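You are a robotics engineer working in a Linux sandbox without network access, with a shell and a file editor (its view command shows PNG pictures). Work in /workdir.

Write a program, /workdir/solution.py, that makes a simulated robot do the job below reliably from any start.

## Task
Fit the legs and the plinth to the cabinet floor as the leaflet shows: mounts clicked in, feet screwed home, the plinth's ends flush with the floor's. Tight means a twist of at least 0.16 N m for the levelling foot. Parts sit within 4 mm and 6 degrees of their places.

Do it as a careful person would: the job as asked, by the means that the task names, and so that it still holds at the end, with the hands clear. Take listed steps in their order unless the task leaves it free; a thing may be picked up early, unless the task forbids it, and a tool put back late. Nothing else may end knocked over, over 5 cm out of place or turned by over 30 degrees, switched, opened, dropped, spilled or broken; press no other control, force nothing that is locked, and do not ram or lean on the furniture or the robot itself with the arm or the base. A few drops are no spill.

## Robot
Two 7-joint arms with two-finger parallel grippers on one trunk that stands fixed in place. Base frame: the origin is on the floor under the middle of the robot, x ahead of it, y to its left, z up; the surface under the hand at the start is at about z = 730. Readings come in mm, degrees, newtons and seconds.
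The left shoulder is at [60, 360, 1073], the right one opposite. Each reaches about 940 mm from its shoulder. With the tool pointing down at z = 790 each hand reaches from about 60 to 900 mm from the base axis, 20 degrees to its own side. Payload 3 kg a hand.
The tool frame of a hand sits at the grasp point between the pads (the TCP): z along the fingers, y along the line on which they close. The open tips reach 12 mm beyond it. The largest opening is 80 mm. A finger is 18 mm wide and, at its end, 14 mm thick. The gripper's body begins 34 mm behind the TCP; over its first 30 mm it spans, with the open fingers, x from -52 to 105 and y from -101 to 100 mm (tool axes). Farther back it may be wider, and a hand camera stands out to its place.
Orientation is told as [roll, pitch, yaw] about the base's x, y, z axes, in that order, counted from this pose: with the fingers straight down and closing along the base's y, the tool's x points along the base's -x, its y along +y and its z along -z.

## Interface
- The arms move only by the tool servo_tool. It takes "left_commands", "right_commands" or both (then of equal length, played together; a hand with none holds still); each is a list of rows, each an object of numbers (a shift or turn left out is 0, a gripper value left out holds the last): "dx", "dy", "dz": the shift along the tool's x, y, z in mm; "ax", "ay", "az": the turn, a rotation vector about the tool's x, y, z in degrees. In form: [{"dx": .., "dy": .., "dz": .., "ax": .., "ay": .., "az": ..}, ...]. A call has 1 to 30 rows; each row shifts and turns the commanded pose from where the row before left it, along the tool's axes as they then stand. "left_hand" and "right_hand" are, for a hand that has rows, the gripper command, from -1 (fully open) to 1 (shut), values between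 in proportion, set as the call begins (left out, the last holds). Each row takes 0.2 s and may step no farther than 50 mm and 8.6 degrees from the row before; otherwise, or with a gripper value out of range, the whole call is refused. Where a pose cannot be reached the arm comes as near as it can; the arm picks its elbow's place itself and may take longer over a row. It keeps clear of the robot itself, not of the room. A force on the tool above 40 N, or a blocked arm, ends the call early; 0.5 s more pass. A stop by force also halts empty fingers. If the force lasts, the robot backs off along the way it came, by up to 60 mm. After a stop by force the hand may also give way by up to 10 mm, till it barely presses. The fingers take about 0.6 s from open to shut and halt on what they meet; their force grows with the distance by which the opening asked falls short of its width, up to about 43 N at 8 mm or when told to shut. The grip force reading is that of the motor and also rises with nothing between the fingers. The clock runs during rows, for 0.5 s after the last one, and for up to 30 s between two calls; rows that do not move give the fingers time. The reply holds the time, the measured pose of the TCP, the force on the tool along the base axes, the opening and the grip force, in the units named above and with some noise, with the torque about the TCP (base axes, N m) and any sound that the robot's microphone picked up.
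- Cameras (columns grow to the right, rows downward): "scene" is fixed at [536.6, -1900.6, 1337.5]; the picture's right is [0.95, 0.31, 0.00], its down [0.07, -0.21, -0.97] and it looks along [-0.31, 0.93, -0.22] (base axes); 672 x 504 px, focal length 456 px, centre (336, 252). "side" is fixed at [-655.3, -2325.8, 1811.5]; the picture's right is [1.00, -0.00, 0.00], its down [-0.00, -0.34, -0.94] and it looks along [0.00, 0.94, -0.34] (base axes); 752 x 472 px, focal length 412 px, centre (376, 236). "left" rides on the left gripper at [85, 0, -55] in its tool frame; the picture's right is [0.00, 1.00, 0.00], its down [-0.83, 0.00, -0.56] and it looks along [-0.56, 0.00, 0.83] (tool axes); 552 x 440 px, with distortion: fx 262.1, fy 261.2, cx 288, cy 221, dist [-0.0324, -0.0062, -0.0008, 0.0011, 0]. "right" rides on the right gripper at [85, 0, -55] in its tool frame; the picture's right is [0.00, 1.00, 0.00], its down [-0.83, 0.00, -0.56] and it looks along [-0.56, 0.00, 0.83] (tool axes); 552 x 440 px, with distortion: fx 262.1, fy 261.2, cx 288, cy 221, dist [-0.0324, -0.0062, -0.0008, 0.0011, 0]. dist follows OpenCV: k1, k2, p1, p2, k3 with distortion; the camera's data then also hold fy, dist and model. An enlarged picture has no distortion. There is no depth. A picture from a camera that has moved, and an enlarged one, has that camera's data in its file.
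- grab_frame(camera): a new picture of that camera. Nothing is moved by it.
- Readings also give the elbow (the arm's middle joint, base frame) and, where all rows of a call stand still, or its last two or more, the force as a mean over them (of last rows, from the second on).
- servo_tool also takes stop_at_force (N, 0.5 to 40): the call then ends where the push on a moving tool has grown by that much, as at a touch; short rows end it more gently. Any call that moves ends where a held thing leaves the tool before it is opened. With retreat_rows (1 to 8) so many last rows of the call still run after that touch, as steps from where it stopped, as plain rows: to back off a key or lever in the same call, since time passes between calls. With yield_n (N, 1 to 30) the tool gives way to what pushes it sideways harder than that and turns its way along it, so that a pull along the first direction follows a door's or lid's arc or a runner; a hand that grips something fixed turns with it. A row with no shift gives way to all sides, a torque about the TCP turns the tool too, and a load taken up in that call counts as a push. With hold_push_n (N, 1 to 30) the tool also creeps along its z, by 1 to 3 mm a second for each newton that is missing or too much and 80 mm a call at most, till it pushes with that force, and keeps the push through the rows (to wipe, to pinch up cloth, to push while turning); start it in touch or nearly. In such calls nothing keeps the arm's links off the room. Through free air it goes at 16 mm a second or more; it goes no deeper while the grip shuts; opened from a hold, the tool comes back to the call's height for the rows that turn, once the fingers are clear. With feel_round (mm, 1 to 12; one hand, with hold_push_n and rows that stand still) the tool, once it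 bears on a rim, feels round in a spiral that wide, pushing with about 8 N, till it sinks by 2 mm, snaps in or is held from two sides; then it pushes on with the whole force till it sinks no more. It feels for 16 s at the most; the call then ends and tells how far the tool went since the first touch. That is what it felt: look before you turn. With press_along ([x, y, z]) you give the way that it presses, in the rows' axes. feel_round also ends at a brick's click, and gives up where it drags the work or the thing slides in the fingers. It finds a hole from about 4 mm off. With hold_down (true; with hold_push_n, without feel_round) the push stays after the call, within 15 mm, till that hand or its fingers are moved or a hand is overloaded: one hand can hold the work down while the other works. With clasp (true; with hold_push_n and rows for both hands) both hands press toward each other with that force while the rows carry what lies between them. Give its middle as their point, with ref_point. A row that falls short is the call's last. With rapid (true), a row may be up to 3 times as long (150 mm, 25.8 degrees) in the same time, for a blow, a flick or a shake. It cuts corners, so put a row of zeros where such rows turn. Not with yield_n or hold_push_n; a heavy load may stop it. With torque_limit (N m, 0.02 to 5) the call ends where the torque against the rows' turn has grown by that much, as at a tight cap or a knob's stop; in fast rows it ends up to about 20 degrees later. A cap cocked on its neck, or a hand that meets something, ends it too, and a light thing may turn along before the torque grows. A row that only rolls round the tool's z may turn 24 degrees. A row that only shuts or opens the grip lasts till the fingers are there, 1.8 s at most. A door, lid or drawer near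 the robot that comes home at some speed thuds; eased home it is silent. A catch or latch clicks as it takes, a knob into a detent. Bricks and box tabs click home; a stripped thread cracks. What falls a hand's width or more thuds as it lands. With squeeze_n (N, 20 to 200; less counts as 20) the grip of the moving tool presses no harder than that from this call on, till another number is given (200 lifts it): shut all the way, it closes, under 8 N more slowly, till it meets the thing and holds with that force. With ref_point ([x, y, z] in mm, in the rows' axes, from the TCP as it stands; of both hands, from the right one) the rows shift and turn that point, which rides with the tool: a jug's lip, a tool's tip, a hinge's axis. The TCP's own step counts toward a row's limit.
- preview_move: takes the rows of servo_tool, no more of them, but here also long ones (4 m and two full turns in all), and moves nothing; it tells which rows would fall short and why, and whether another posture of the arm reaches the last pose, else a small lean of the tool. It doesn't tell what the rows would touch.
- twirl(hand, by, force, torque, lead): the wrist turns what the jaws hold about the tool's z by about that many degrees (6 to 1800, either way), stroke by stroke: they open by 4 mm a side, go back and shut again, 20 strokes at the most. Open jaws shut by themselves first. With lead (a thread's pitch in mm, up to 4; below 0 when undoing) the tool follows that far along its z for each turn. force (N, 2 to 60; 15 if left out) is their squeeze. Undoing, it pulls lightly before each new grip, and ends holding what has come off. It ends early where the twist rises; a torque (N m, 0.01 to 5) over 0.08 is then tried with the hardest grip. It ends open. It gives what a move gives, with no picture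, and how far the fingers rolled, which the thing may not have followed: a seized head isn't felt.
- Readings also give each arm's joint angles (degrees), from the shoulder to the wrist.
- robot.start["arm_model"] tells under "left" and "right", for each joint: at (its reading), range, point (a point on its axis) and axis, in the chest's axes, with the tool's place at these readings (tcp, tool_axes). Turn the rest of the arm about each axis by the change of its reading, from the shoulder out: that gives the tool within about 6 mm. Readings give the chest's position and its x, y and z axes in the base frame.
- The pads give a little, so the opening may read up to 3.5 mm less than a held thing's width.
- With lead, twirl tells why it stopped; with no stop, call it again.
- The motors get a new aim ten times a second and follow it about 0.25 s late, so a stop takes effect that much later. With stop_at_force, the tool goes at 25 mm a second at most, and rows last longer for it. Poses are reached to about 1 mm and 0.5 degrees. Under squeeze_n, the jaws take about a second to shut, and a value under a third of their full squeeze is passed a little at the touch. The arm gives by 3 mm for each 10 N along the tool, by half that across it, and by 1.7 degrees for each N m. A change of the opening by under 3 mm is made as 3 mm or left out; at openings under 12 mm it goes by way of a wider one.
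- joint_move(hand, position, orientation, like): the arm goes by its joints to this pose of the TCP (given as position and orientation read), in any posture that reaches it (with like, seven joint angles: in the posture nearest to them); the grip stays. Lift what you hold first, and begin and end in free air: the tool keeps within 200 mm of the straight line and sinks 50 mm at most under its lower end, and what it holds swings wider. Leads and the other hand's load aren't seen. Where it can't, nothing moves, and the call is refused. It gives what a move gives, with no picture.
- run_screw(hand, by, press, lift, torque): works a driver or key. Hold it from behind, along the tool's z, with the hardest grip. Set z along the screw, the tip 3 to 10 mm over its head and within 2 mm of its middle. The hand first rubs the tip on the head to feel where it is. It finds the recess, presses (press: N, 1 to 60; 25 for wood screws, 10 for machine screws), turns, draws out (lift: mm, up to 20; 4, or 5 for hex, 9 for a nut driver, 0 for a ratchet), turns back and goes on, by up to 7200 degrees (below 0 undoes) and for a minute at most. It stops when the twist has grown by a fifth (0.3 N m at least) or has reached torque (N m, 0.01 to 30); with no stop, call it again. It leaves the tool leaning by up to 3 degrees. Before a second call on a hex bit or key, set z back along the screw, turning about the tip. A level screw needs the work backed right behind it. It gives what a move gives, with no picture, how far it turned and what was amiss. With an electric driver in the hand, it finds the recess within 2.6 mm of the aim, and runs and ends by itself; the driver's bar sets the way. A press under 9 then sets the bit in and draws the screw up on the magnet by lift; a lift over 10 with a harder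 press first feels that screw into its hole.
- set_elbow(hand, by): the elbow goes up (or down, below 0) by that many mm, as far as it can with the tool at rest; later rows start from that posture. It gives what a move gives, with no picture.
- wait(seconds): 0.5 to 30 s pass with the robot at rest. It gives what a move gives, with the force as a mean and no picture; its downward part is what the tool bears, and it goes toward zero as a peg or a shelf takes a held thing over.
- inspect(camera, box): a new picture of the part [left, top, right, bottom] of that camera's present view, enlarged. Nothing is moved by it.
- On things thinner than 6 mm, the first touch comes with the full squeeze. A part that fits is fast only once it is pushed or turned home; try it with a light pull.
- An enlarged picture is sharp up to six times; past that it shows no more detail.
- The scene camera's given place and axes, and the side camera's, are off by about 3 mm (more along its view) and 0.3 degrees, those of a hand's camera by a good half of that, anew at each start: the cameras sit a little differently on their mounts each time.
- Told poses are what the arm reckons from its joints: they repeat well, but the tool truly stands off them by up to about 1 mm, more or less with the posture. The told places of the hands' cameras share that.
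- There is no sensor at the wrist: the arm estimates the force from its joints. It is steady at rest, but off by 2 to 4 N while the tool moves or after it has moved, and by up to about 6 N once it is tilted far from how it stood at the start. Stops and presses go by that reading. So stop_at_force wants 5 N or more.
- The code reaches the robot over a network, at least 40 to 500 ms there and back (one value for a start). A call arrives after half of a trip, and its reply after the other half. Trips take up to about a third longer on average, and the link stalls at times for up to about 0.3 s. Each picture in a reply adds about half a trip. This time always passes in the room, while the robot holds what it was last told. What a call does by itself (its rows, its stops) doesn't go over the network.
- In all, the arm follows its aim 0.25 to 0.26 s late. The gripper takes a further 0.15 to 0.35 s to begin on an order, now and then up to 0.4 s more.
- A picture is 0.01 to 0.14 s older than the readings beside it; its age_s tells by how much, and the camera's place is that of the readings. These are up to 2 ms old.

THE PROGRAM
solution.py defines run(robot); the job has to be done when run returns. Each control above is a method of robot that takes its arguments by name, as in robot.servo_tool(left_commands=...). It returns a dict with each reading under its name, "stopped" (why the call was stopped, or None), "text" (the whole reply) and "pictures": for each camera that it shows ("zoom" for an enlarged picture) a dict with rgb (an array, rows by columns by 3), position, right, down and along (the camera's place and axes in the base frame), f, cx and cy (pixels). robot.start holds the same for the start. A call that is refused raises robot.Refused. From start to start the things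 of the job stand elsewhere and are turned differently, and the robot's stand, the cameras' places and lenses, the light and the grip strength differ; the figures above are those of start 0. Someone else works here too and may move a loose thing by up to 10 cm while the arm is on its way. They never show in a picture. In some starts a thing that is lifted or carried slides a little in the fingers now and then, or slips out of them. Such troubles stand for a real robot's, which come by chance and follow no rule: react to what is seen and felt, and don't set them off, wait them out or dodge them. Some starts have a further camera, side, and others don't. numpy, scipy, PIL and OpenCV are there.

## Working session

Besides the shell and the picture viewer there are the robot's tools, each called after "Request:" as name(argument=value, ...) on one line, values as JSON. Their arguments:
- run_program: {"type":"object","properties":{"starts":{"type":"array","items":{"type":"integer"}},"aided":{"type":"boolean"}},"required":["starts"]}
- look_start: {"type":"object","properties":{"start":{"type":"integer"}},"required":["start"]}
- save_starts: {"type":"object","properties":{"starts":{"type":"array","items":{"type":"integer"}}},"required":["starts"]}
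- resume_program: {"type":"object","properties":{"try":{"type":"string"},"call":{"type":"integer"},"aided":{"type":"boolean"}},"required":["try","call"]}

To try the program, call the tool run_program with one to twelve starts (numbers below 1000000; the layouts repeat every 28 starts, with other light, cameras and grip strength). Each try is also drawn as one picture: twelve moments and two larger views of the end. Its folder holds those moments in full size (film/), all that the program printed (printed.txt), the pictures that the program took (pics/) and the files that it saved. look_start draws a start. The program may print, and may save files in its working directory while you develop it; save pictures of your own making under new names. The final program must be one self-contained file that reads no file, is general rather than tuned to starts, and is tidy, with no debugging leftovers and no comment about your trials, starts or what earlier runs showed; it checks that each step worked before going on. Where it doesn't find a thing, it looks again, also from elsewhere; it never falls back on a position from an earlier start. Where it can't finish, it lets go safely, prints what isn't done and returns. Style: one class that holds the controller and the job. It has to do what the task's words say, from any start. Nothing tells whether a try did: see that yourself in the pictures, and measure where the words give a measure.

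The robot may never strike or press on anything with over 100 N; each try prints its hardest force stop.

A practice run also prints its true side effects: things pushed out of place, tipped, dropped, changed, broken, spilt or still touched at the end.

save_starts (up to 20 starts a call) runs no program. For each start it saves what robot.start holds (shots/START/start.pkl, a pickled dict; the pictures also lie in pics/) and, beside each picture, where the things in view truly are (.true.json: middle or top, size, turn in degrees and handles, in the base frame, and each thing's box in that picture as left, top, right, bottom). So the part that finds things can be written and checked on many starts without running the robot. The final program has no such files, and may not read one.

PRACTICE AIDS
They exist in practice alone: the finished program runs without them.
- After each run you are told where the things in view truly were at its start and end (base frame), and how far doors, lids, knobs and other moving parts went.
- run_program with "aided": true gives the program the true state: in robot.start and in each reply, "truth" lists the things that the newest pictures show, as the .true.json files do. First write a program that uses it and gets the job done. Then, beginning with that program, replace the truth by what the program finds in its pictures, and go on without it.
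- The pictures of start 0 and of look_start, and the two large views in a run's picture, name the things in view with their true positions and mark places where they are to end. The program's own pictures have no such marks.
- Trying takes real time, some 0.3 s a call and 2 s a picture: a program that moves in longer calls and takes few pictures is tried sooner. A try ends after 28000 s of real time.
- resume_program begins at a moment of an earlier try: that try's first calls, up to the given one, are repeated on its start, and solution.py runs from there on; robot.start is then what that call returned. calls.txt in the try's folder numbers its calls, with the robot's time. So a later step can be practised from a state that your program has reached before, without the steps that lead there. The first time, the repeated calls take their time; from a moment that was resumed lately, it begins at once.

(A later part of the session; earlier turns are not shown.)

Request:
run_program(starts=[59,63,67,69,110,111,112,113,115,116,119,123], aided=true)

```text
start 59: the program ran to its end; ended at 1584 s after 709 calls; force stops 0; side effects: none; picture: runs/064_start59/film.png
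truly, at the start (base frame, mm): cabinet leg middle [444.0, -265.0, 769.0], turned -155.0 degrees; cabinet leg middle [707.0, -507.0, 769.0], turned 142.0 degrees; cabinet leg middle [905.0, -192.0, 769.0], turned 94.0 degrees; cabinet leg middle [761.0, -365.0, 775.0], turned -90.0 degrees; plinth clip middle [476.0, 190.0, 747.0], turned -168.0 degrees; plinth clip middle [449.0, 10.0, 747.0], turned 177.0 degrees; plinth board middle [776.0, -63.0, 778.0], turned -91.0 degrees; leg mount middle [793.0, 210.0, 748.0], turned -90.0 degrees; levelling foot middle [445.0, -108.0, 744.0], turned 158.0 degrees; leg mount middle [587.0, 397.0, 747.0], turned 174.0 degrees; levelling foot middle [421.0, -413.0, 744.0], turned 110.0 degrees; leg mount middle [707.0, 414.0, 747.0], turned -10.0 degrees; levelling foot middle [575.0, -470.0, 744.0], turned -151.0 degrees; leg mount middle [896.0, -87.0, 747.0], turned 180.0 degrees; levelling foot middle [916.0, -271.0, 744.0], turned 100.0 degrees; leg board middle [661.0, -325.0, 740.0], turned -90.0 degrees
truly, at the end (base frame, mm): cabinet leg middle [596.0, 62.0, 798.0], turned -92.0 degrees; cabinet leg middle [692.0, -162.0, 798.0], turned -180.0 degrees; cabinet leg middle [596.0, -162.0, 798.0], turned 178.0 degrees; cabinet leg middle [691.0, 62.0, 798.0], turned 1.0 degrees; plinth clip middle [583.0, 62.0, 776.0], turned -90.0 degrees; plinth clip middle [583.0, -162.0, 776.0], turned -90.0 degrees; plinth board middle [559.0, -50.0, 804.0], turned -90.0 degrees; leg mount middle [692.0, -162.0, 763.0], turned 90.0 degrees; levelling foot middle [692.0, -162.0, 838.0], turned 162.0 degrees; leg mount middle [596.0, -162.0, 763.0], turned 90.0 degrees; levelling foot middle [596.0, 62.0, 838.0], turned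 160.0 degrees; leg mount middle [691.0, 62.0, 763.0], turned -90.0 degrees; levelling foot middle [691.0, 62.0, 838.0], turned -98.0 degrees; leg mount middle [596.0, 62.0, 763.0], turned 90.0 degrees; levelling foot middle [596.0, -162.0, 838.0], turned -174.0 degrees; cabinet floor middle [636.0, -50.0, 747.0], turned -90.0 degrees
truly, parts that move: way bar (green end pushed in: it drives in; red: o slides from -5 (shut) to 5 (open) mm: 5 at the start, 5 to 5 on the way, 5 at the end
[1584] Done.

start 63: the program ran to its end; ended at 1736 s after 746 calls; force stops 0; side effects: none; picture: runs/064_start63/film.png
truly, at the start (base frame, mm): cabinet leg middle [891.0, -271.0, 769.0], turned 103.0 degrees; cabinet leg middle [406.0, -190.0, 769.0], turned 179.0 degrees; cabinet leg middle [467.0, -188.0, 769.0], turned -4.0 degrees; cabinet leg middle [841.0, -313.0, 769.0], turned 1.0 degrees; plinth clip middle [434.0, 243.0, 747.0], turned 29.0 degrees; plinth clip middle [522.0, 194.0, 747.0], turned -68.0 degrees; plinth board middle [727.0, -58.0, 778.0], turned -96.0 degrees; leg mount middle [709.0, 418.0, 747.0], turned 177.0 degrees; levelling foot middle [699.0, -469.0, 744.0], turned -54.0 degrees; leg mount middle [621.0, 382.0, 747.0], turned 140.0 degrees; levelling foot middle [886.0, -124.0, 744.0], turned -81.0 degrees; levelling foot middle [560.0, -462.0, 744.0], turned -23.0 degrees; leg board middle [611.0, -325.0, 740.0], turned -90.0 degrees; mount board middle [661.0, 235.0, 739.0], turned -90.0 degrees; cabinet floor middle [586.0, -50.0, 747.0], turned -90.0 degrees; leg leaflet middle [892.0, 300.0, 863.0], turned -90.0 degrees
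truly, at the end (base frame, mm): cabinet leg middle [546.0, 62.0, 798.0], turned -180.0 degrees; cabinet leg middle [546.0, -162.0, 798.0], turned -88.0 degrees; cabinet leg middle [641.0, -162.0, 798.0], turned 0.0 degrees; cabinet leg middle [642.0, 61.0, 798.0], turned 92.0 degrees; plinth clip middle [533.0, -162.0, 776.0], turned -90.0 degrees; plinth clip middle [533.0, 62.0, 776.0], turned -90.0 degrees; plinth board middle [510.0, -52.0, 804.0], turned -90.0 degrees; leg mount middle [641.0, -162.0, 763.0], turned -90.0 degrees; levelling foot middle [546.0, -162.0, 838.0], turned 111.0 degrees; leg mount middle [547.0, 62.0, 763.0], turned 90.0 degrees; levelling foot middle [642.0, 61.0, 838.0], turned -6.0 degrees; leg mount middle [642.0, 62.0, 763.0], turned -90.0 degrees; levelling foot middle [546.0, 62.0, 838.0], turned 66.0 degrees; leg mount middle [546.0, -162.0, 763.0], turned -90.0 degrees; levelling foot middle [641.0, -162.0, 838.0], turned 26.0 degrees; cabinet floor middle [586.0, -50.0, 747.0], turned -90.0 degrees
truly, parts that move: way bar (green end pushed in: it drives in; red: o slides from -5 (shut) to 5 (open) mm: 5 at the start, 5 to 5 on the way, 5 at the end
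[1736] Done.

start 67: the program ran to its end; ended at 1347 s after 589 calls; force stops 0; side effects: none; picture: runs/064_start67/film.png
truly, at the start (base frame, mm): cabinet leg middle [782.0, -443.0, 769.0], turned -28.0 degrees; cabinet leg middle [369.0, -227.0, 769.0], turned 16.0 degrees; cabinet leg middle [432.0, -121.0, 769.0], turned -119.0 degrees; cabinet leg middle [889.0, -284.0, 769.0], turned -149.0 degrees; plinth clip middle [495.0, 366.0, 747.0], turned 61.0 degrees; plinth clip middle [446.0, 252.0, 747.0], turned 59.0 degrees; plinth board middle [714.0, 23.0, 778.0], turned -90.0 degrees; leg mount middle [607.0, 444.0, 747.0], turned 109.0 degrees; levelling foot middle [393.0, 40.0, 744.0], turned 52.0 degrees; leg mount middle [536.0, 241.0, 747.0], turned -152.0 degrees; levelling foot middle [551.0, -423.0, 744.0], turned 94.0 degrees; leg mount middle [729.0, 328.0, 754.0], turned -90.0 degrees; levelling foot middle [694.0, -393.0, 744.0], turned 168.0 degrees; leg mount middle [310.0, 227.0, 747.0], turned 116.0 degrees; levelling foot middle [870.0, -39.0, 744.0], turned -117.0 degrees; cabinet floor middle [586.0, 0.0, 747.0], turned -90.0 degrees
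truly, at the end (base frame, mm): cabinet leg middle [642.0, -112.0, 798.0], turned 0.0 degrees; cabinet leg middle [547.0, -112.0, 798.0], turned 1.0 degrees; cabinet leg middle [642.0, 112.0, 798.0], turned -89.0 degrees; cabinet leg middle [546.0, 112.0, 798.0], turned -88.0 degrees; plinth clip middle [533.0, -112.0, 776.0], turned -90.0 degrees; plinth clip middle [532.0, 112.0, 776.0], turned -90.0 degrees; plinth board middle [509.0, 0.0, 804.0], turned -90.0 degrees; levelling foot middle [547.0, -112.0, 838.0], turned 69.0 degrees; leg mount middle [641.0, -112.0, 763.0], turned 91.0 degrees; levelling foot middle [642.0, -112.0, 838.0], turned 145.0 degrees; leg mount middle [642.0, 112.0, 763.0], turned -90.0 degrees; levelling foot middle [642.0, 112.0, 838.0], turned -177.0 degrees; leg mount middle [546.0, -112.0, 763.0], turned 90.0 degrees; levelling foot middle [546.0, 112.0, 838.0], turned -103.0 degrees; cabinet floor middle [586.0, 0.0, 747.0], turned -90.0 degrees
[1347] Done.

start 69: the program ran to its end; ended at 1412 s after 715 calls; force stops 0; side effects: none; picture: runs/064_start69/film.png
truly, at the start (base frame, mm): cabinet leg middle [567.0, -457.0, 769.0], turned 130.0 degrees; cabinet leg middle [861.0, -318.0, 769.0], turned -79.0 degrees; cabinet leg middle [844.0, -171.0, 769.0], turned 115.0 degrees; cabinet leg middle [363.0, -192.0, 769.0], turned 93.0 degrees; plinth clip middle [431.0, 173.0, 747.0], turned -125.0 degrees; plinth clip middle [413.0, -63.0, 747.0], turned -2.0 degrees; plinth board middle [726.0, -83.0, 778.0], turned -85.0 degrees; leg mount middle [418.0, 38.0, 747.0], turned 123.0 degrees; levelling foot middle [390.0, -328.0, 744.0], turned 18.0 degrees; leg mount middle [396.0, 282.0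, 747.0], turned 86.0 degrees; levelling foot middle [423.0, -165.0, 744.0], turned -107.0 degrees; leg mount middle [434.0, 387.0, 747.0], turned 65.0 degrees; levelling foot middle [817.0, -245.0, 744.0], turned 104.0 degrees; leg mount middle [713.0, 183.0, 754.0], turned -96.0 degrees; levelling foot middle [721.0, -473.0, 744.0], turned 42.0 degrees; mount board middle [675.0, 231.0, 739.0], turned -96.0 degrees
truly, at the end (base frame, mm): cabinet leg middle [642.0, -162.0, 798.0], turned -179.0 degrees; cabinet leg middle [642.0, 62.0, 798.0], turned 1.0 degrees; cabinet leg middle [547.0, -162.0, 798.0], turned 178.0 degrees; cabinet leg middle [546.0, 62.0, 798.0], turned 90.0 degrees; plinth clip middle [533.0, 62.0, 776.0], turned -90.0 degrees; plinth clip middle [533.0, -162.0, 776.0], turned -90.0 degrees; plinth board middle [509.0, -50.0, 804.0], turned -90.0 degrees; leg mount middle [546.0, -162.0, 763.0], turned 90.0 degrees; levelling foot middle [546.0, -162.0, 838.0], turned 52.0 degrees; leg mount middle [546.0, 62.0, 763.0], turned 89.0 degrees; levelling foot middle [642.0, -162.0, 838.0], turned -110.0 degrees; leg mount middle [641.0, -162.0, 763.0], turned -90.0 degrees; levelling foot middle [642.0, 62.0, 838.0], turned 102.0 degrees; leg mount middle [642.0, 62.0, 763.0], turned -90.0 degrees; levelling foot middle [546.0, 62.0, 838.0], turned 165.0 degrees; cabinet floor middle [586.0, -50.0, 747.0], turned -90.0 degrees
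truly, parts that move: way bar (green end pushed in: it drives in; red: o slides from -5 (shut) to 5 (open) mm: 5 at the start, 5 to 5 on the way, 5 at the end
[1412] Done.

start 110: the program ran to its end; ended at 1593 s after 788 calls; force stops 1, the hardest at 43 N; side effects: none; picture: runs/064_start110/film.png
truly, at the start (base frame, mm): cabinet leg middle [614.0, -130.0, 769.0], turned -91.0 degrees; cabinet leg middle [543.0, -128.0, 769.0], turned 172.0 degrees; cabinet leg middle [905.0, -85.0, 769.0], turned 98.0 degrees; cabinet leg middle [377.0, -348.0, 769.0], turned -165.0 degrees; plinth clip middle [524.0, 340.0, 747.0], turned -164.0 degrees; plinth clip middle [444.0, 354.0, 747.0], turned -2.0 degrees; plinth board middle [736.0, 48.0, 778.0], turned -92.0 degrees; leg mount middle [467.0, 456.0, 747.0], turned 39.0 degrees; levelling foot middle [419.0, -105.0, 744.0], turned -133.0 degrees; leg mount middle [423.0, 225.0, 747.0], turned -74.0 degrees; levelling foot middle [478.0, -356.0, 744.0], turned 36.0 degrees; leg mount middle [670.0, 503.0, 747.0], turned 162.0 degrees; levelling foot middle [838.0, -4.0, 744.0], turned -12.0 degrees; leg mount middle [715.0, 276.0, 754.0], turned -81.0 degrees; levelling foot middle [804.0, -335.0, 744.0], turned 180.0 degrees; mount board middle [667.0, 312.0, 739.0], turned -81.0 degrees
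truly, at the end (base frame, mm): cabinet leg middle [641.0, -62.0, 798.0], turned -90.0 degrees; cabinet leg middle [642.0, 162.0, 798.0], turned -179.0 degrees; cabinet leg middle [547.0, 162.0, 798.0], turned 0.0 degrees; cabinet leg middle [546.0, -63.0, 798.0], turned -91.0 degrees; plinth clip middle [533.0, 162.0, 776.0], turned -90.0 degrees; plinth clip middle [533.0, -63.0, 776.0], turned -89.0 degrees; plinth board middle [509.0, 48.0, 804.0], turned -90.0 degrees; leg mount middle [546.0, -63.0, 763.0], turned -89.0 degrees; levelling foot middle [641.0, -62.0, 838.0], turned -147.0 degrees; leg mount middle [642.0, 162.0, 763.0], turned 90.0 degrees; levelling foot middle [547.0, 162.0, 838.0], turned 41.0 degrees; leg mount middle [547.0, 162.0, 763.0], turned 90.0 degrees; levelling foot middle [642.0, 162.0, 838.0], turned -28.0 degrees; leg mount middle [641.0, -62.0, 763.0], turned -90.0 degrees; levelling foot middle [546.0, -63.0, 838.0], turned -156.0 degrees; leg board middle [611.0, -225.0, 740.0], turned -90.0 degrees
[1593] Done.

start 111: the program ran to its end; ended at 1538 s after 735 calls; force stops 0; side effects: none; picture: runs/064_start111/film.png
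truly, at the start (base frame, mm): cabinet leg middle [855.0, 61.0, 769.0], turned 151.0 degrees; cabinet leg middle [938.0, -323.0, 769.0], turned 178.0 degrees; cabinet leg middle [889.0, -76.0, 769.0], turned -125.0 degrees; cabinet leg middle [854.0, -251.0, 769.0], turned -23.0 degrees; plinth clip middle [512.0, 156.0, 747.0], turned -170.0 degrees; plinth clip middle [468.0, 277.0, 747.0], turned 87.0 degrees; plinth board middle [786.0, -45.0, 778.0], turned -92.0 degrees; leg mount middle [441.0, 112.0, 747.0], turned -171.0 degrees; levelling foot middle [427.0, -368.0, 744.0], turned 25.0 degrees; leg mount middle [630.0, 386.0, 747.0], turned 72.0 degrees; levelling foot middle [575.0, -480.0, 744.0], turned 66.0 degrees; leg mount middle [767.0, 399.0, 747.0], turned -47.0 degrees; levelling foot middle [693.0, -462.0, 744.0], turned -10.0 degrees; leg mount middle [740.0, 164.0, 754.0], turned -93.0 degrees; levelling foot middle [448.0, -213.0, 744.0], turned 13.0 degrees; mount board middle [701.0, 210.0, 739.0], turned -93.0 degrees
truly, at the end (base frame, mm): cabinet leg middle [692.0, 62.0, 798.0], turned -90.0 degrees; cabinet leg middle [597.0, -162.0, 798.0], turned 1.0 degrees; cabinet leg middle [596.0, 62.0, 798.0], turned -3.0 degrees; plinth clip middle [583.0, 62.0, 776.0], turned -90.0 degrees; plinth clip middle [583.0, -162.0, 777.0], turned -90.0 degrees; plinth board middle [560.0, -49.0, 805.0], turned -90.0 degrees; leg mount middle [691.0, -162.0, 763.0], turned 90.0 degrees; levelling foot middle [596.0, 62.0, 838.0], turned 49.0 degrees; leg mount middle [692.0, 62.0, 763.0], turned 90.0 degrees; levelling foot middle [596.0, -162.0, 838.0], turned 112.0 degrees; levelling foot middle [692.0, 62.0, 838.0], turned 35.0 degrees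; leg mount middle [596.0, -162.0, 763.0], turned -90.0 degrees; cabinet floor middle [636.0, -50.0, 747.0], turned -90.0 degrees
[1538] Done.

start 112: the program ran to its end; ended at 1584 s after 706 calls; force stops 1, the hardest at 40 N; side effects: none; picture: runs/064_start112/film.png
truly, at the start (base frame, mm): cabinet leg middle [787.0, -51.0, 769.0], turned -41.0 degrees; cabinet leg middle [831.0, 137.0, 769.0], turned 18.0 degrees; cabinet leg middle [634.0, -33.0, 769.0], turned 106.0 degrees; cabinet leg middle [891.0, -49.0, 769.0], turned -10.0 degrees; plinth clip middle [471.0, 469.0, 747.0], turned -102.0 degrees; plinth clip middle [392.0, 269.0, 747.0], turned 45.0 degrees; plinth board middle [727.0, 181.0, 778.0], turned -90.0 degrees; leg mount middle [576.0, 581.0, 747.0], turned -27.0 degrees; levelling foot middle [876.0, -164.0, 744.0], turned 160.0 degrees; leg mount middle [403.0, 183.0, 747.0], turned 175.0 degrees; levelling foot middle [357.0, -242.0, 744.0], turned 48.0 degrees; leg mount middle [399.0, 384.0, 747.0], turned -74.0 degrees; levelling foot middle [528.0, -266.0, 744.0], turned -128.0 degrees; leg mount middle [688.0, 608.0, 747.0], turned 121.0 degrees; levelling foot middle [419.0, -105.0, 744.0], turned 150.0 degrees; leg board middle [611.0, -125.0, 740.0], turned -90.0 degrees
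truly, at the end (base frame, mm): cabinet leg middle [546.0, 38.0, 798.0], turned -1.0 degrees; cabinet leg middle [546.0, 262.0, 798.0], turned -89.0 degrees; cabinet leg middle [641.0, 38.0, 798.0], turned 90.0 degrees; cabinet leg middle [642.0, 262.0, 798.0], turned -179.0 degrees; plinth clip middle [533.0, 262.0, 776.0], turned -90.0 degrees; plinth clip middle [533.0, 38.0, 776.0], turned -90.0 degrees; plinth board middle [509.0, 150.0, 804.0], turned -90.0 degrees; leg mount middle [546.0, 38.0, 763.0], turned -90.0 degrees; levelling foot middle [546.0, 38.0, 838.0], turned -173.0 degrees; leg mount middle [641.0, 262.0, 763.0], turned 90.0 degrees; levelling foot middle [546.0, 262.0, 838.0], turned 57.0 degrees; leg mount middle [641.0, 38.0, 763.0], turned -90.0 degrees; levelling foot middle [641.0, 38.0, 838.0], turned -110.0 degrees; levelling foot middle [642.0, 262.0, 838.0], turned 2.0 degrees; cabinet floor middle [586.0, 150.0, 747.0], turned -90.0 degrees; leg board middle [611.0, -125.0, 740.0], turned -90.0 degrees
[1584] Done.

start 113: the program ran to its end; ended at 1506 s after 716 calls; force stops 0; side effects: none; picture: runs/064_start113/film.png
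truly, at the start (base frame, mm): cabinet leg middle [775.0, -479.0, 769.0], turned 139.0 degrees; cabinet leg middle [438.0, -285.0, 769.0], turned 27.0 degrees; cabinet leg middle [542.0, -320.0, 769.0], turned 35.0 degrees; cabinet leg middle [921.0, -235.0, 769.0], turned -113.0 degrees; plinth clip middle [499.0, 206.0, 747.0], turned 68.0 degrees; plinth clip middle [486.0, 112.0, 747.0], turned 95.0 degrees; plinth board middle [817.0, -113.0, 778.0], turned -89.0 degrees; leg mount middle [739.0, 228.0, 754.0], turned -91.0 degrees; levelling foot middle [596.0, -505.0, 744.0], turned -37.0 degrees; leg mount middle [684.0, 98.0, 748.0], turned 110.0 degrees; levelling foot middle [517.0, -111.0, 744.0], turned 35.0 degrees; leg mount middle [662.0, 358.0, 747.0], turned -150.0 degrees; levelling foot middle [496.0, -212.0, 744.0], turned 91.0 degrees; leg mount middle [821.0, 138.0, 754.0], turned -91.0 degrees; levelling foot middle [485.0, -428.0, 744.0], turned -102.0 degrees; leg board middle [711.0, -375.0, 740.0], turned -90.0 degrees
truly, at the end (base frame, mm): cabinet leg middle [741.0, -213.0, 798.0], turned 180.0 degrees; cabinet leg middle [646.0, 12.0, 798.0], turned 88.0 degrees; cabinet leg middle [742.0, 12.0, 798.0], turned 90.0 degrees; cabinet leg middle [646.0, -212.0, 798.0], turned 91.0 degrees; plinth clip middle [632.0, -212.0, 776.0], turned -90.0 degrees; plinth clip middle [633.0, 12.0, 776.0], turned -90.0 degrees; plinth board middle [609.0, -101.0, 804.0], turned -90.0 degrees; leg mount middle [646.0, -212.0, 763.0], turned -90.0 degrees; levelling foot middle [646.0, 12.0, 838.0], turned -37.0 degrees; leg mount middle [742.0, 12.0, 763.0], turned -90.0 degrees; levelling foot middle [646.0, -212.0, 838.0], turned 37.0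 degrees; levelling foot middle [742.0, 12.0, 838.0], turned 97.0 degrees; leg mount middle [741.0, -212.0, 763.0], turned -90.0 degrees; levelling foot middle [741.0, -213.0, 838.0], turned -65.0 degrees; cabinet floor middle [686.0, -100.0, 747.0], turned -90.0 degrees; mount board middle [780.0, 183.0, 739.0], turned -91.0 degrees
truly, parts that move: way bar (green end pushed in: it drives in; red: o slides from -5 (shut) to 5 (open) mm: 5 at the start, 5 to 5 on the way, 5 at the end
[1506] Done.

start 115: the program ran to its end; ended at 1899 s after 763 calls; force stops 0; side effects: none; picture: runs/064_start115/film.png
truly, at the start (base frame, mm): cabinet leg middle [444.0, -265.0, 769.0], turned -155.0 degrees; cabinet leg middle [707.0, -507.0, 769.0], turned 142.0 degrees; cabinet leg middle [905.0, -192.0, 769.0], turned 94.0 degrees; cabinet leg middle [761.0, -365.0, 775.0], turned -90.0 degrees; plinth clip middle [476.0, 190.0, 747.0], turned -168.0 degrees; plinth clip middle [449.0, 10.0, 747.0], turned 177.0 degrees; plinth board middle [776.0, -63.0, 778.0], turned -91.0 degrees; leg mount middle [793.0, 210.0, 748.0], turned -90.0 degrees; levelling foot middle [445.0, -108.0, 744.0], turned 158.0 degrees; leg mount middle [587.0, 397.0, 747.0], turned 174.0 degrees; levelling foot middle [421.0, -413.0, 744.0], turned 110.0 degrees; leg mount middle [707.0, 414.0, 747.0], turned -10.0 degrees; levelling foot middle [575.0, -470.0, 744.0], turned -151.0 degrees; leg mount middle [896.0, -87.0, 747.0], turned 180.0 degrees; levelling foot middle [916.0, -271.0, 744.0], turned 100.0 degrees; leg board middle [661.0, -325.0, 740.0], turned -90.0 degrees
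truly, at the end (base frame, mm): cabinet leg middle [596.0, 62.0, 798.0], turned -88.0 degrees; cabinet leg middle [691.0, -162.0, 798.0], turned -180.0 degrees; cabinet leg middle [596.0, -162.0, 798.0], turned -180.0 degrees; cabinet leg middle [691.0, 62.0, 798.0], turned 0.0 degrees; plinth clip middle [583.0, -162.0, 776.0], turned -90.0 degrees; plinth clip middle [583.0, 62.0, 776.0], turned -90.0 degrees; plinth board middle [559.0, -52.0, 804.0], turned -90.0 degrees; leg mount middle [691.0, -162.0, 763.0], turned 90.0 degrees; levelling foot middle [691.0, -162.0, 838.0], turned 166.0 degrees; leg mount middle [596.0, -162.0, 763.0], turned 90.0 degrees; levelling foot middle [596.0, 62.0, 838.0], turned 156.0 degrees; leg mount middle [691.0, 62.0, 763.0], turned -90.0 degrees; levelling foot middle [691.0, 62.0, 838.0], turned -102.0 degrees; leg mount middle [596.0, 62.0, 763.0], turned 90.0 degrees; levelling foot middle [596.0, -162.0, 838.0], turned 89.0 degrees; cabinet floor middle [636.0, -50.0, 747.0], turned -90.0 degrees
[1899] Done.

start 116: the program ran to its end; ended at 1530 s after 736 calls; force stops 0; side effects: none; picture: runs/064_start116/film.png
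truly, at the start (base frame, mm): cabinet leg middle [802.0, -275.0, 769.0], turned 165.0 degrees; cabinet leg middle [445.0, -296.0, 769.0], turned 44.0 degrees; cabinet leg middle [803.0, -134.0, 769.0], turned -175.0 degrees; cabinet leg middle [535.0, -515.0, 769.0], turned -79.0 degrees; plinth clip middle [427.0, 297.0, 747.0], turned 167.0 degrees; plinth clip middle [411.0, 146.0, 747.0], turned -109.0 degrees; plinth board middle [717.0, -71.0, 778.0], turned -92.0 degrees; leg mount middle [550.0, 329.0, 747.0], turned -46.0 degrees; levelling foot middle [409.0, -142.0, 744.0], turned 150.0 degrees; leg mount middle [662.0, 334.0, 747.0], turned -77.0 degrees; levelling foot middle [846.0, -340.0, 744.0], turned 63.0 degrees; leg mount middle [842.0, -45.0, 747.0], turned 91.0 degrees; levelling foot middle [738.0, -542.0, 744.0], turned -52.0 degrees; leg mount middle [523.0, 172.0, 747.0], turned 38.0 degrees; levelling foot middle [366.0, -279.0, 744.0], turned -6.0 degrees; leg board middle [611.0, -375.0, 740.0], turned -90.0 degrees
truly, at the end (base frame, mm): cabinet leg middle [642.0, 12.0, 798.0], turned -89.0 degrees; cabinet leg middle [547.0, 12.0, 798.0], turned 91.0 degrees; cabinet leg middle [641.0, -212.0, 798.0], turned -89.0 degrees; cabinet leg middle [546.0, -212.0, 798.0], turned 1.0 degrees; plinth clip middle [533.0, -212.0, 776.0], turned -90.0 degrees; plinth clip middle [532.0, 12.0, 776.0], turned -90.0 degrees; plinth board middle [509.0, -100.0, 804.0], turned -90.0 degrees; leg mount middle [546.0, -212.0, 763.0], turned -90.0 degrees; levelling foot middle [641.0, -212.0, 838.0], turned 158.0 degrees; leg mount middle [547.0, 12.0, 763.0], turned -90.0 degrees; levelling foot middle [547.0, 12.0, 838.0], turned 88.0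 degrees; leg mount middle [641.0, -212.0, 763.0], turned 90.0 degrees; levelling foot middle [642.0, 12.0, 838.0], turned 5.0 degrees; leg mount middle [642.0, 12.0, 763.0], turned -90.0 degrees; levelling foot middle [546.0, -212.0, 838.0], turned 0.0 degrees; cabinet floor middle [586.0, -100.0, 747.0], turned -90.0 degrees
truly, parts that move: way bar (green end pushed in: it drives in; red: o slides from -5 (shut) to 5 (open) mm: 5 at the start, 5 to 5 on the way, 5 at the end
[1530] Done.

start 119: the program ran to its end; ended at 1845 s after 825 calls; force stops 0; side effects: none; picture: runs/064_start119/film.png
truly, at the start (base frame, mm): cabinet leg middle [891.0, -271.0, 769.0], turned 103.0 degrees; cabinet leg middle [406.0, -190.0, 769.0], turned 179.0 degrees; cabinet leg middle [467.0, -188.0, 769.0], turned -4.0 degrees; cabinet leg middle [841.0, -313.0, 769.0], turned 1.0 degrees; plinth clip middle [434.0, 243.0, 747.0], turned 29.0 degrees; plinth clip middle [522.0, 194.0, 747.0], turned -68.0 degrees; plinth board middle [727.0, -58.0, 778.0], turned -96.0 degrees; leg mount middle [408.0, 47.0, 747.0], turned 44.0 degrees; levelling foot middle [383.0, -35.0, 744.0], turned 109.0 degrees; leg mount middle [709.0, 418.0, 747.0], turned 177.0 degrees; levelling foot middle [699.0, -469.0, 744.0], turned -54.0 degrees; leg mount middle [621.0, 382.0, 747.0], turned 140.0 degrees; levelling foot middle [886.0, -124.0, 744.0], turned -81.0 degrees; leg mount middle [304.0, 163.0, 747.0], turned -125.0 degrees; levelling foot middle [560.0, -462.0, 744.0], turned -23.0 degrees; leg board middle [611.0, -325.0, 740.0], turned -90.0 degrees
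truly, at the end (base frame, mm): cabinet leg middle [546.0, 61.0, 798.0], turned -179.0 degrees; cabinet leg middle [546.0, -163.0, 798.0], turned -88.0 degrees; cabinet leg middle [641.0, -162.0, 798.0], turned 1.0 degrees; cabinet leg middle [642.0, 62.0, 798.0], turned -1.0 degrees; plinth clip middle [533.0, 62.0, 776.0], turned -90.0 degrees; plinth clip middle [533.0, -163.0, 776.0], turned -90.0 degrees; plinth board middle [509.0, -50.0, 804.0], turned -90.0 degrees; leg mount middle [642.0, 62.0, 763.0], turned -89.0 degrees; levelling foot middle [642.0, 62.0, 838.0], turned 105.0 degrees; leg mount middle [547.0, 62.0, 762.0], turned 91.0 degrees; levelling foot middle [641.0, -162.0, 838.0], turned -12.0 degrees; leg mount middle [641.0, -162.0, 763.0], turned 90.0 degrees; levelling foot middle [546.0, 61.0, 838.0], turned 159.0 degrees; leg mount middle [546.0, -162.0, 763.0], turned -89.0 degrees; levelling foot middle [546.0, -163.0, 838.0], turned 13.0 degrees; cabinet floor middle [586.0, -50.0, 747.0], turned -90.0 degrees
[1845] Done.

start 123: the program ran to its end; ended at 1403 s after 625 calls; force stops 0; side effects: none; picture: runs/064_start123/film.png
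truly, at the start (base frame, mm): cabinet leg middle [782.0, -442.0, 769.0], turned -28.0 degrees; cabinet leg middle [369.0, -227.0, 769.0], turned 16.0 degrees; cabinet leg middle [432.0, -121.0, 769.0], turned -119.0 degrees; cabinet leg middle [889.0, -284.0, 769.0], turned -149.0 degrees; plinth clip middle [495.0, 366.0, 747.0], turned 61.0 degrees; plinth clip middle [446.0, 252.0, 747.0], turned 59.0 degrees; plinth board middle [714.0, 24.0, 778.0], turned -90.0 degrees; leg mount middle [607.0, 444.0, 747.0], turned 109.0 degrees; levelling foot middle [393.0, 40.0, 744.0], turned 52.0 degrees; leg mount middle [536.0, 242.0, 747.0], turned -152.0 degrees; levelling foot middle [551.0, -423.0, 744.0], turned 94.0 degrees; leg mount middle [729.0, 328.0, 754.0], turned -90.0 degrees; levelling foot middle [694.0, -393.0, 744.0], turned 169.0 degrees; leg mount middle [310.0, 227.0, 747.0], turned 116.0 degrees; levelling foot middle [870.0, -39.0, 744.0], turned -117.0 degrees; leg board middle [611.0, -275.0, 740.0], turned -90.0 degrees
truly, at the end (base frame, mm): cabinet leg middle [641.0, -112.0, 798.0], turned 0.0 degrees; cabinet leg middle [546.0, -112.0, 798.0], turned 92.0 degrees; cabinet leg middle [641.0, 112.0, 798.0], turned -90.0 degrees; cabinet leg middle [546.0, 112.0, 798.0], turned -92.0 degrees; plinth clip middle [533.0, -112.0, 776.0], turned -90.0 degrees; plinth clip middle [533.0, 112.0, 776.0], turned -90.0 degrees; plinth board middle [509.0, 0.0, 804.0], turned -90.0 degrees; leg mount middle [546.0, 112.0, 763.0], turned 90.0 degrees; levelling foot middle [546.0, -112.0, 838.0], turned 40.0 degrees; leg mount middle [641.0, -112.0, 763.0], turned 90.0 degrees; levelling foot middle [641.0, -112.0, 838.0], turned 143.0 degrees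; leg mount middle [641.0, 112.0, 763.0], turned -90.0 degrees; levelling foot middle [641.0, 112.0, 838.0], turned 180.0 degrees; leg mount middle [546.0, -112.0, 763.0], turned 90.0 degrees; levelling foot middle [546.0, 112.0, 838.0], turned -123.0 degrees; cabinet floor middle [586.0, 0.0, 747.0], turned -90.0 degrees
[1403] Done.
```

```bash
cd /workdir && ls && wc -l dev_bak_063/solution_063.py solution.py
```

```text
dev
dev_bak_032
dev_bak_034
dev_bak_035
dev_bak_041
dev_bak_044
dev_bak_045
dev_bak_048
dev_bak_049
dev_bak_063
pics
runs
shots
solution.py
start0
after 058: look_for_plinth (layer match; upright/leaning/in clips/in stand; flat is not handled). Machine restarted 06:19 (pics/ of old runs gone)
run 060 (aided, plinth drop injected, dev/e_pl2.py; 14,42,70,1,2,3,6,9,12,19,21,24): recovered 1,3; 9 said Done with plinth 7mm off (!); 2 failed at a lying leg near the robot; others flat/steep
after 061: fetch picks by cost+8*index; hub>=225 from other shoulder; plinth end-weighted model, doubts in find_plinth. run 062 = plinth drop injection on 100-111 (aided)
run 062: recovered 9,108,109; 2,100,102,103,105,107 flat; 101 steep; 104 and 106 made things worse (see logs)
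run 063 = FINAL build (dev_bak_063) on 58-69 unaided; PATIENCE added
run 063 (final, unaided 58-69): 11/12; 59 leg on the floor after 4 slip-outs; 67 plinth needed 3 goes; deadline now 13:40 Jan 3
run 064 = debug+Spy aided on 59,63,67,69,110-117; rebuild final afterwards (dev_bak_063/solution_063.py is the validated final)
  2198 dev_bak_063/solution_063.py
  2293 solution.py
  4491 total
```

```bash
cd /workdir && ls runs | tail -30; for s in 110 112; do echo == $s; grep -n -i "force\|stopp" runs/064_start$s/log.txt | head -20; tail -8 runs/064_start$s/printed.txt; done
```

```text
062_start106
062_start107
062_start108
062_start109
062_start2
062_start9
063_start58
063_start59
063_start60
063_start61
063_start62
063_start63
063_start64
063_start65
063_start66
063_start67
063_start68
063_start69
064_start110
064_start111
064_start112
064_start113
064_start115
064_start116
064_start119
064_start123
064_start59
064_start63
064_start67
064_start69
== 110
62:[  334s]   servo_tool left [640.7, -62.4, 775.2] F[-0.1, -0.4, 2.0] gap 29.9 snap stopped in row 3 (left hand): the force on the tool passed its limit at 43 N (the readings are from after the stop); the comman
[1593] Done.
== 112
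297:[ 1569s]   servo_tool left [509.1, 152.2, 829.7] F[-0.4, -0.7, -3.1] gap 9.9  stopped in row 2 (left hand): the force on the tool passed its limit at 40 N (the readings are from after the stop); the commanded 
[1584] Done.
```

```bash
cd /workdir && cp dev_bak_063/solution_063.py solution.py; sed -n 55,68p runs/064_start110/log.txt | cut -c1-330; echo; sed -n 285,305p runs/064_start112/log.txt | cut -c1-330
```

```text
[  296s] pick mount [390.0, 244.0, 747.0] lean 0 left yaw -90 tilt 15 z 760.9 cost 2.5 real 400
[  303s]   f023 examine mount 0.91 d[-0.4, 0.6, -2.9] r[-0.1, 0.1, -0.1]
[  311s]   carry mount z 810 822 over 417
[  315s]   f024 held mount 0.75 d[1.9, -1.0, -4.4] r[-0.2, 6.7, 0.3]
[  315s]   f025 seat floor 0.98 d[-0.3, -2.0, -3.2] r[-0.0, 0.0, 0.2]
[  322s]   hover 2 miss [ 0.16 -0.1   0.15] [ 0.07  0.03 -0.13]
[  327s] enter mount [0.26, 0.03, 3.25] (rim 10.6) [1.  0.  1.9]
[  334s]   servo_tool left [640.7, -62.4, 775.2] F[-0.1, -0.4, 2.0] gap 29.9 snap stopped in row 3 (left hand): the force on the tool passed its limit at 43 N (the readings are from after the stop); the comman
[  334s] pressed [ 2.1   0.69 -2.14] [-0.1 -0.4  2. ] snap
[  339s]   f026 fitted mount 0.84 d[-0.1, 0.1, -0.4] r[0.2, 0.5, 0.3]
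[  339s] crowd [('foot', [418.0, -104.0, 745.0]), ('leg', [541.0, -126.0, 770.0]), ('leg', [616.0, -132.0, 769.0])]
[  339s] pick leg [541.0, -126.0, 770.0] lean 0 left yaw -94 tilt 0 z 797.1 cost 0.0 real 446
[  348s]   f027 examine leg 0.87 d[0.4, -4.0, -3.6] r[-0.2, 0.1, -3.9]
[  358s]   carry leg z 850 850 over 205

[ 1543s]   carry plinth z 950 950 over 221
[ 1553s]   f135 plinth plinth 0.84 d[0.4, 0.0, 2.4] r[-0.0, -0.2, 0.0]
[ 1553s]   f136 plinth plinth 0.84 d[0.4, 0.0, 2.4] r[-0.0, -0.2, 0.0]
[ 1553s]   f137 plinth clip 0.76 d[0.5, 4.2, 2.6] r[0.0, 0.0, -0.0]
[ 1553s] plinth in hand [-4.2  0.   0.2] [-0.2 -0.  -0. ]
[ 1556s]   f138 plinth plinth 0.82 d[0.7, 4.3, 2.2] r[-0.0, -0.1, 0.0]
[ 1556s]   f139 plinth plinth 0.82 d[0.7, 4.3, 2.2] r[-0.0, -0.1, 0.0]
[ 1556s]   f140 plinth clip 0.71 d[0.8, 4.2, 2.2] r[0.0, 0.0, -0.0]
[ 1556s] plinth in hand [0.1 0.  0.2] [-0.1 -0.  -0. ]
[ 1561s] plinth 23 [ 2.1 -0.2 22.7] [-0.1  0.9  0. ] [-6.9 -2.4 -3. ]
[ 1564s] plinth 8 [ 1.8 -0.9  7.5] [0.  0.8 0. ] [-5.4 -0.2 -2.1]
[ 1568s] plinth pressed [ 1.4 -1.   0.4] [-0.1  0.3  0. ] [-10.7   3.1  18.6]
[ 1569s]   servo_tool left [509.1, 152.2, 829.7] F[-0.4, -0.7, -3.1] gap 9.9  stopped in row 2 (left hand): the force on the tool passed its limit at 40 N (the readings are from after the stop); the commanded 
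[ 1570s]   f141 plinth plinth 0.87 d[0.1, 4.2, 2.6] r[0.1, -0.0, 0.0]
[ 1570s]   f142 plinth plinth 0.87 d[0.1, 4.2, 2.6] r[0.1, -0.0, 0.0]
[ 1570s]   f143 plinth clip 0.92 d[0.2, 3.7, 3.5] r[0.0, 0.0, -0.0]
[ 1570s] plinth in hand [0.5 0.  0.9] [-0.   0.1 -0. ]
[ 1570s] plinth misses [0.8, 0.4, -0.6] lean 0.2
[ 1577s]   f144 plinth plinth 0.86 d[0.5, 3.9, 2.8] r[-0.0, -0.1, 0.0]
[ 1577s]   f145 plinth plinth 0.86 d[0.5, 3.9, 2.8] r[-0.0, -0.1, 0.0]
[ 1577s]   f146 plinth clip 0.90 d[0.6, 3.7, 3.2] r[-0.0, 0.0, -0.0]
```

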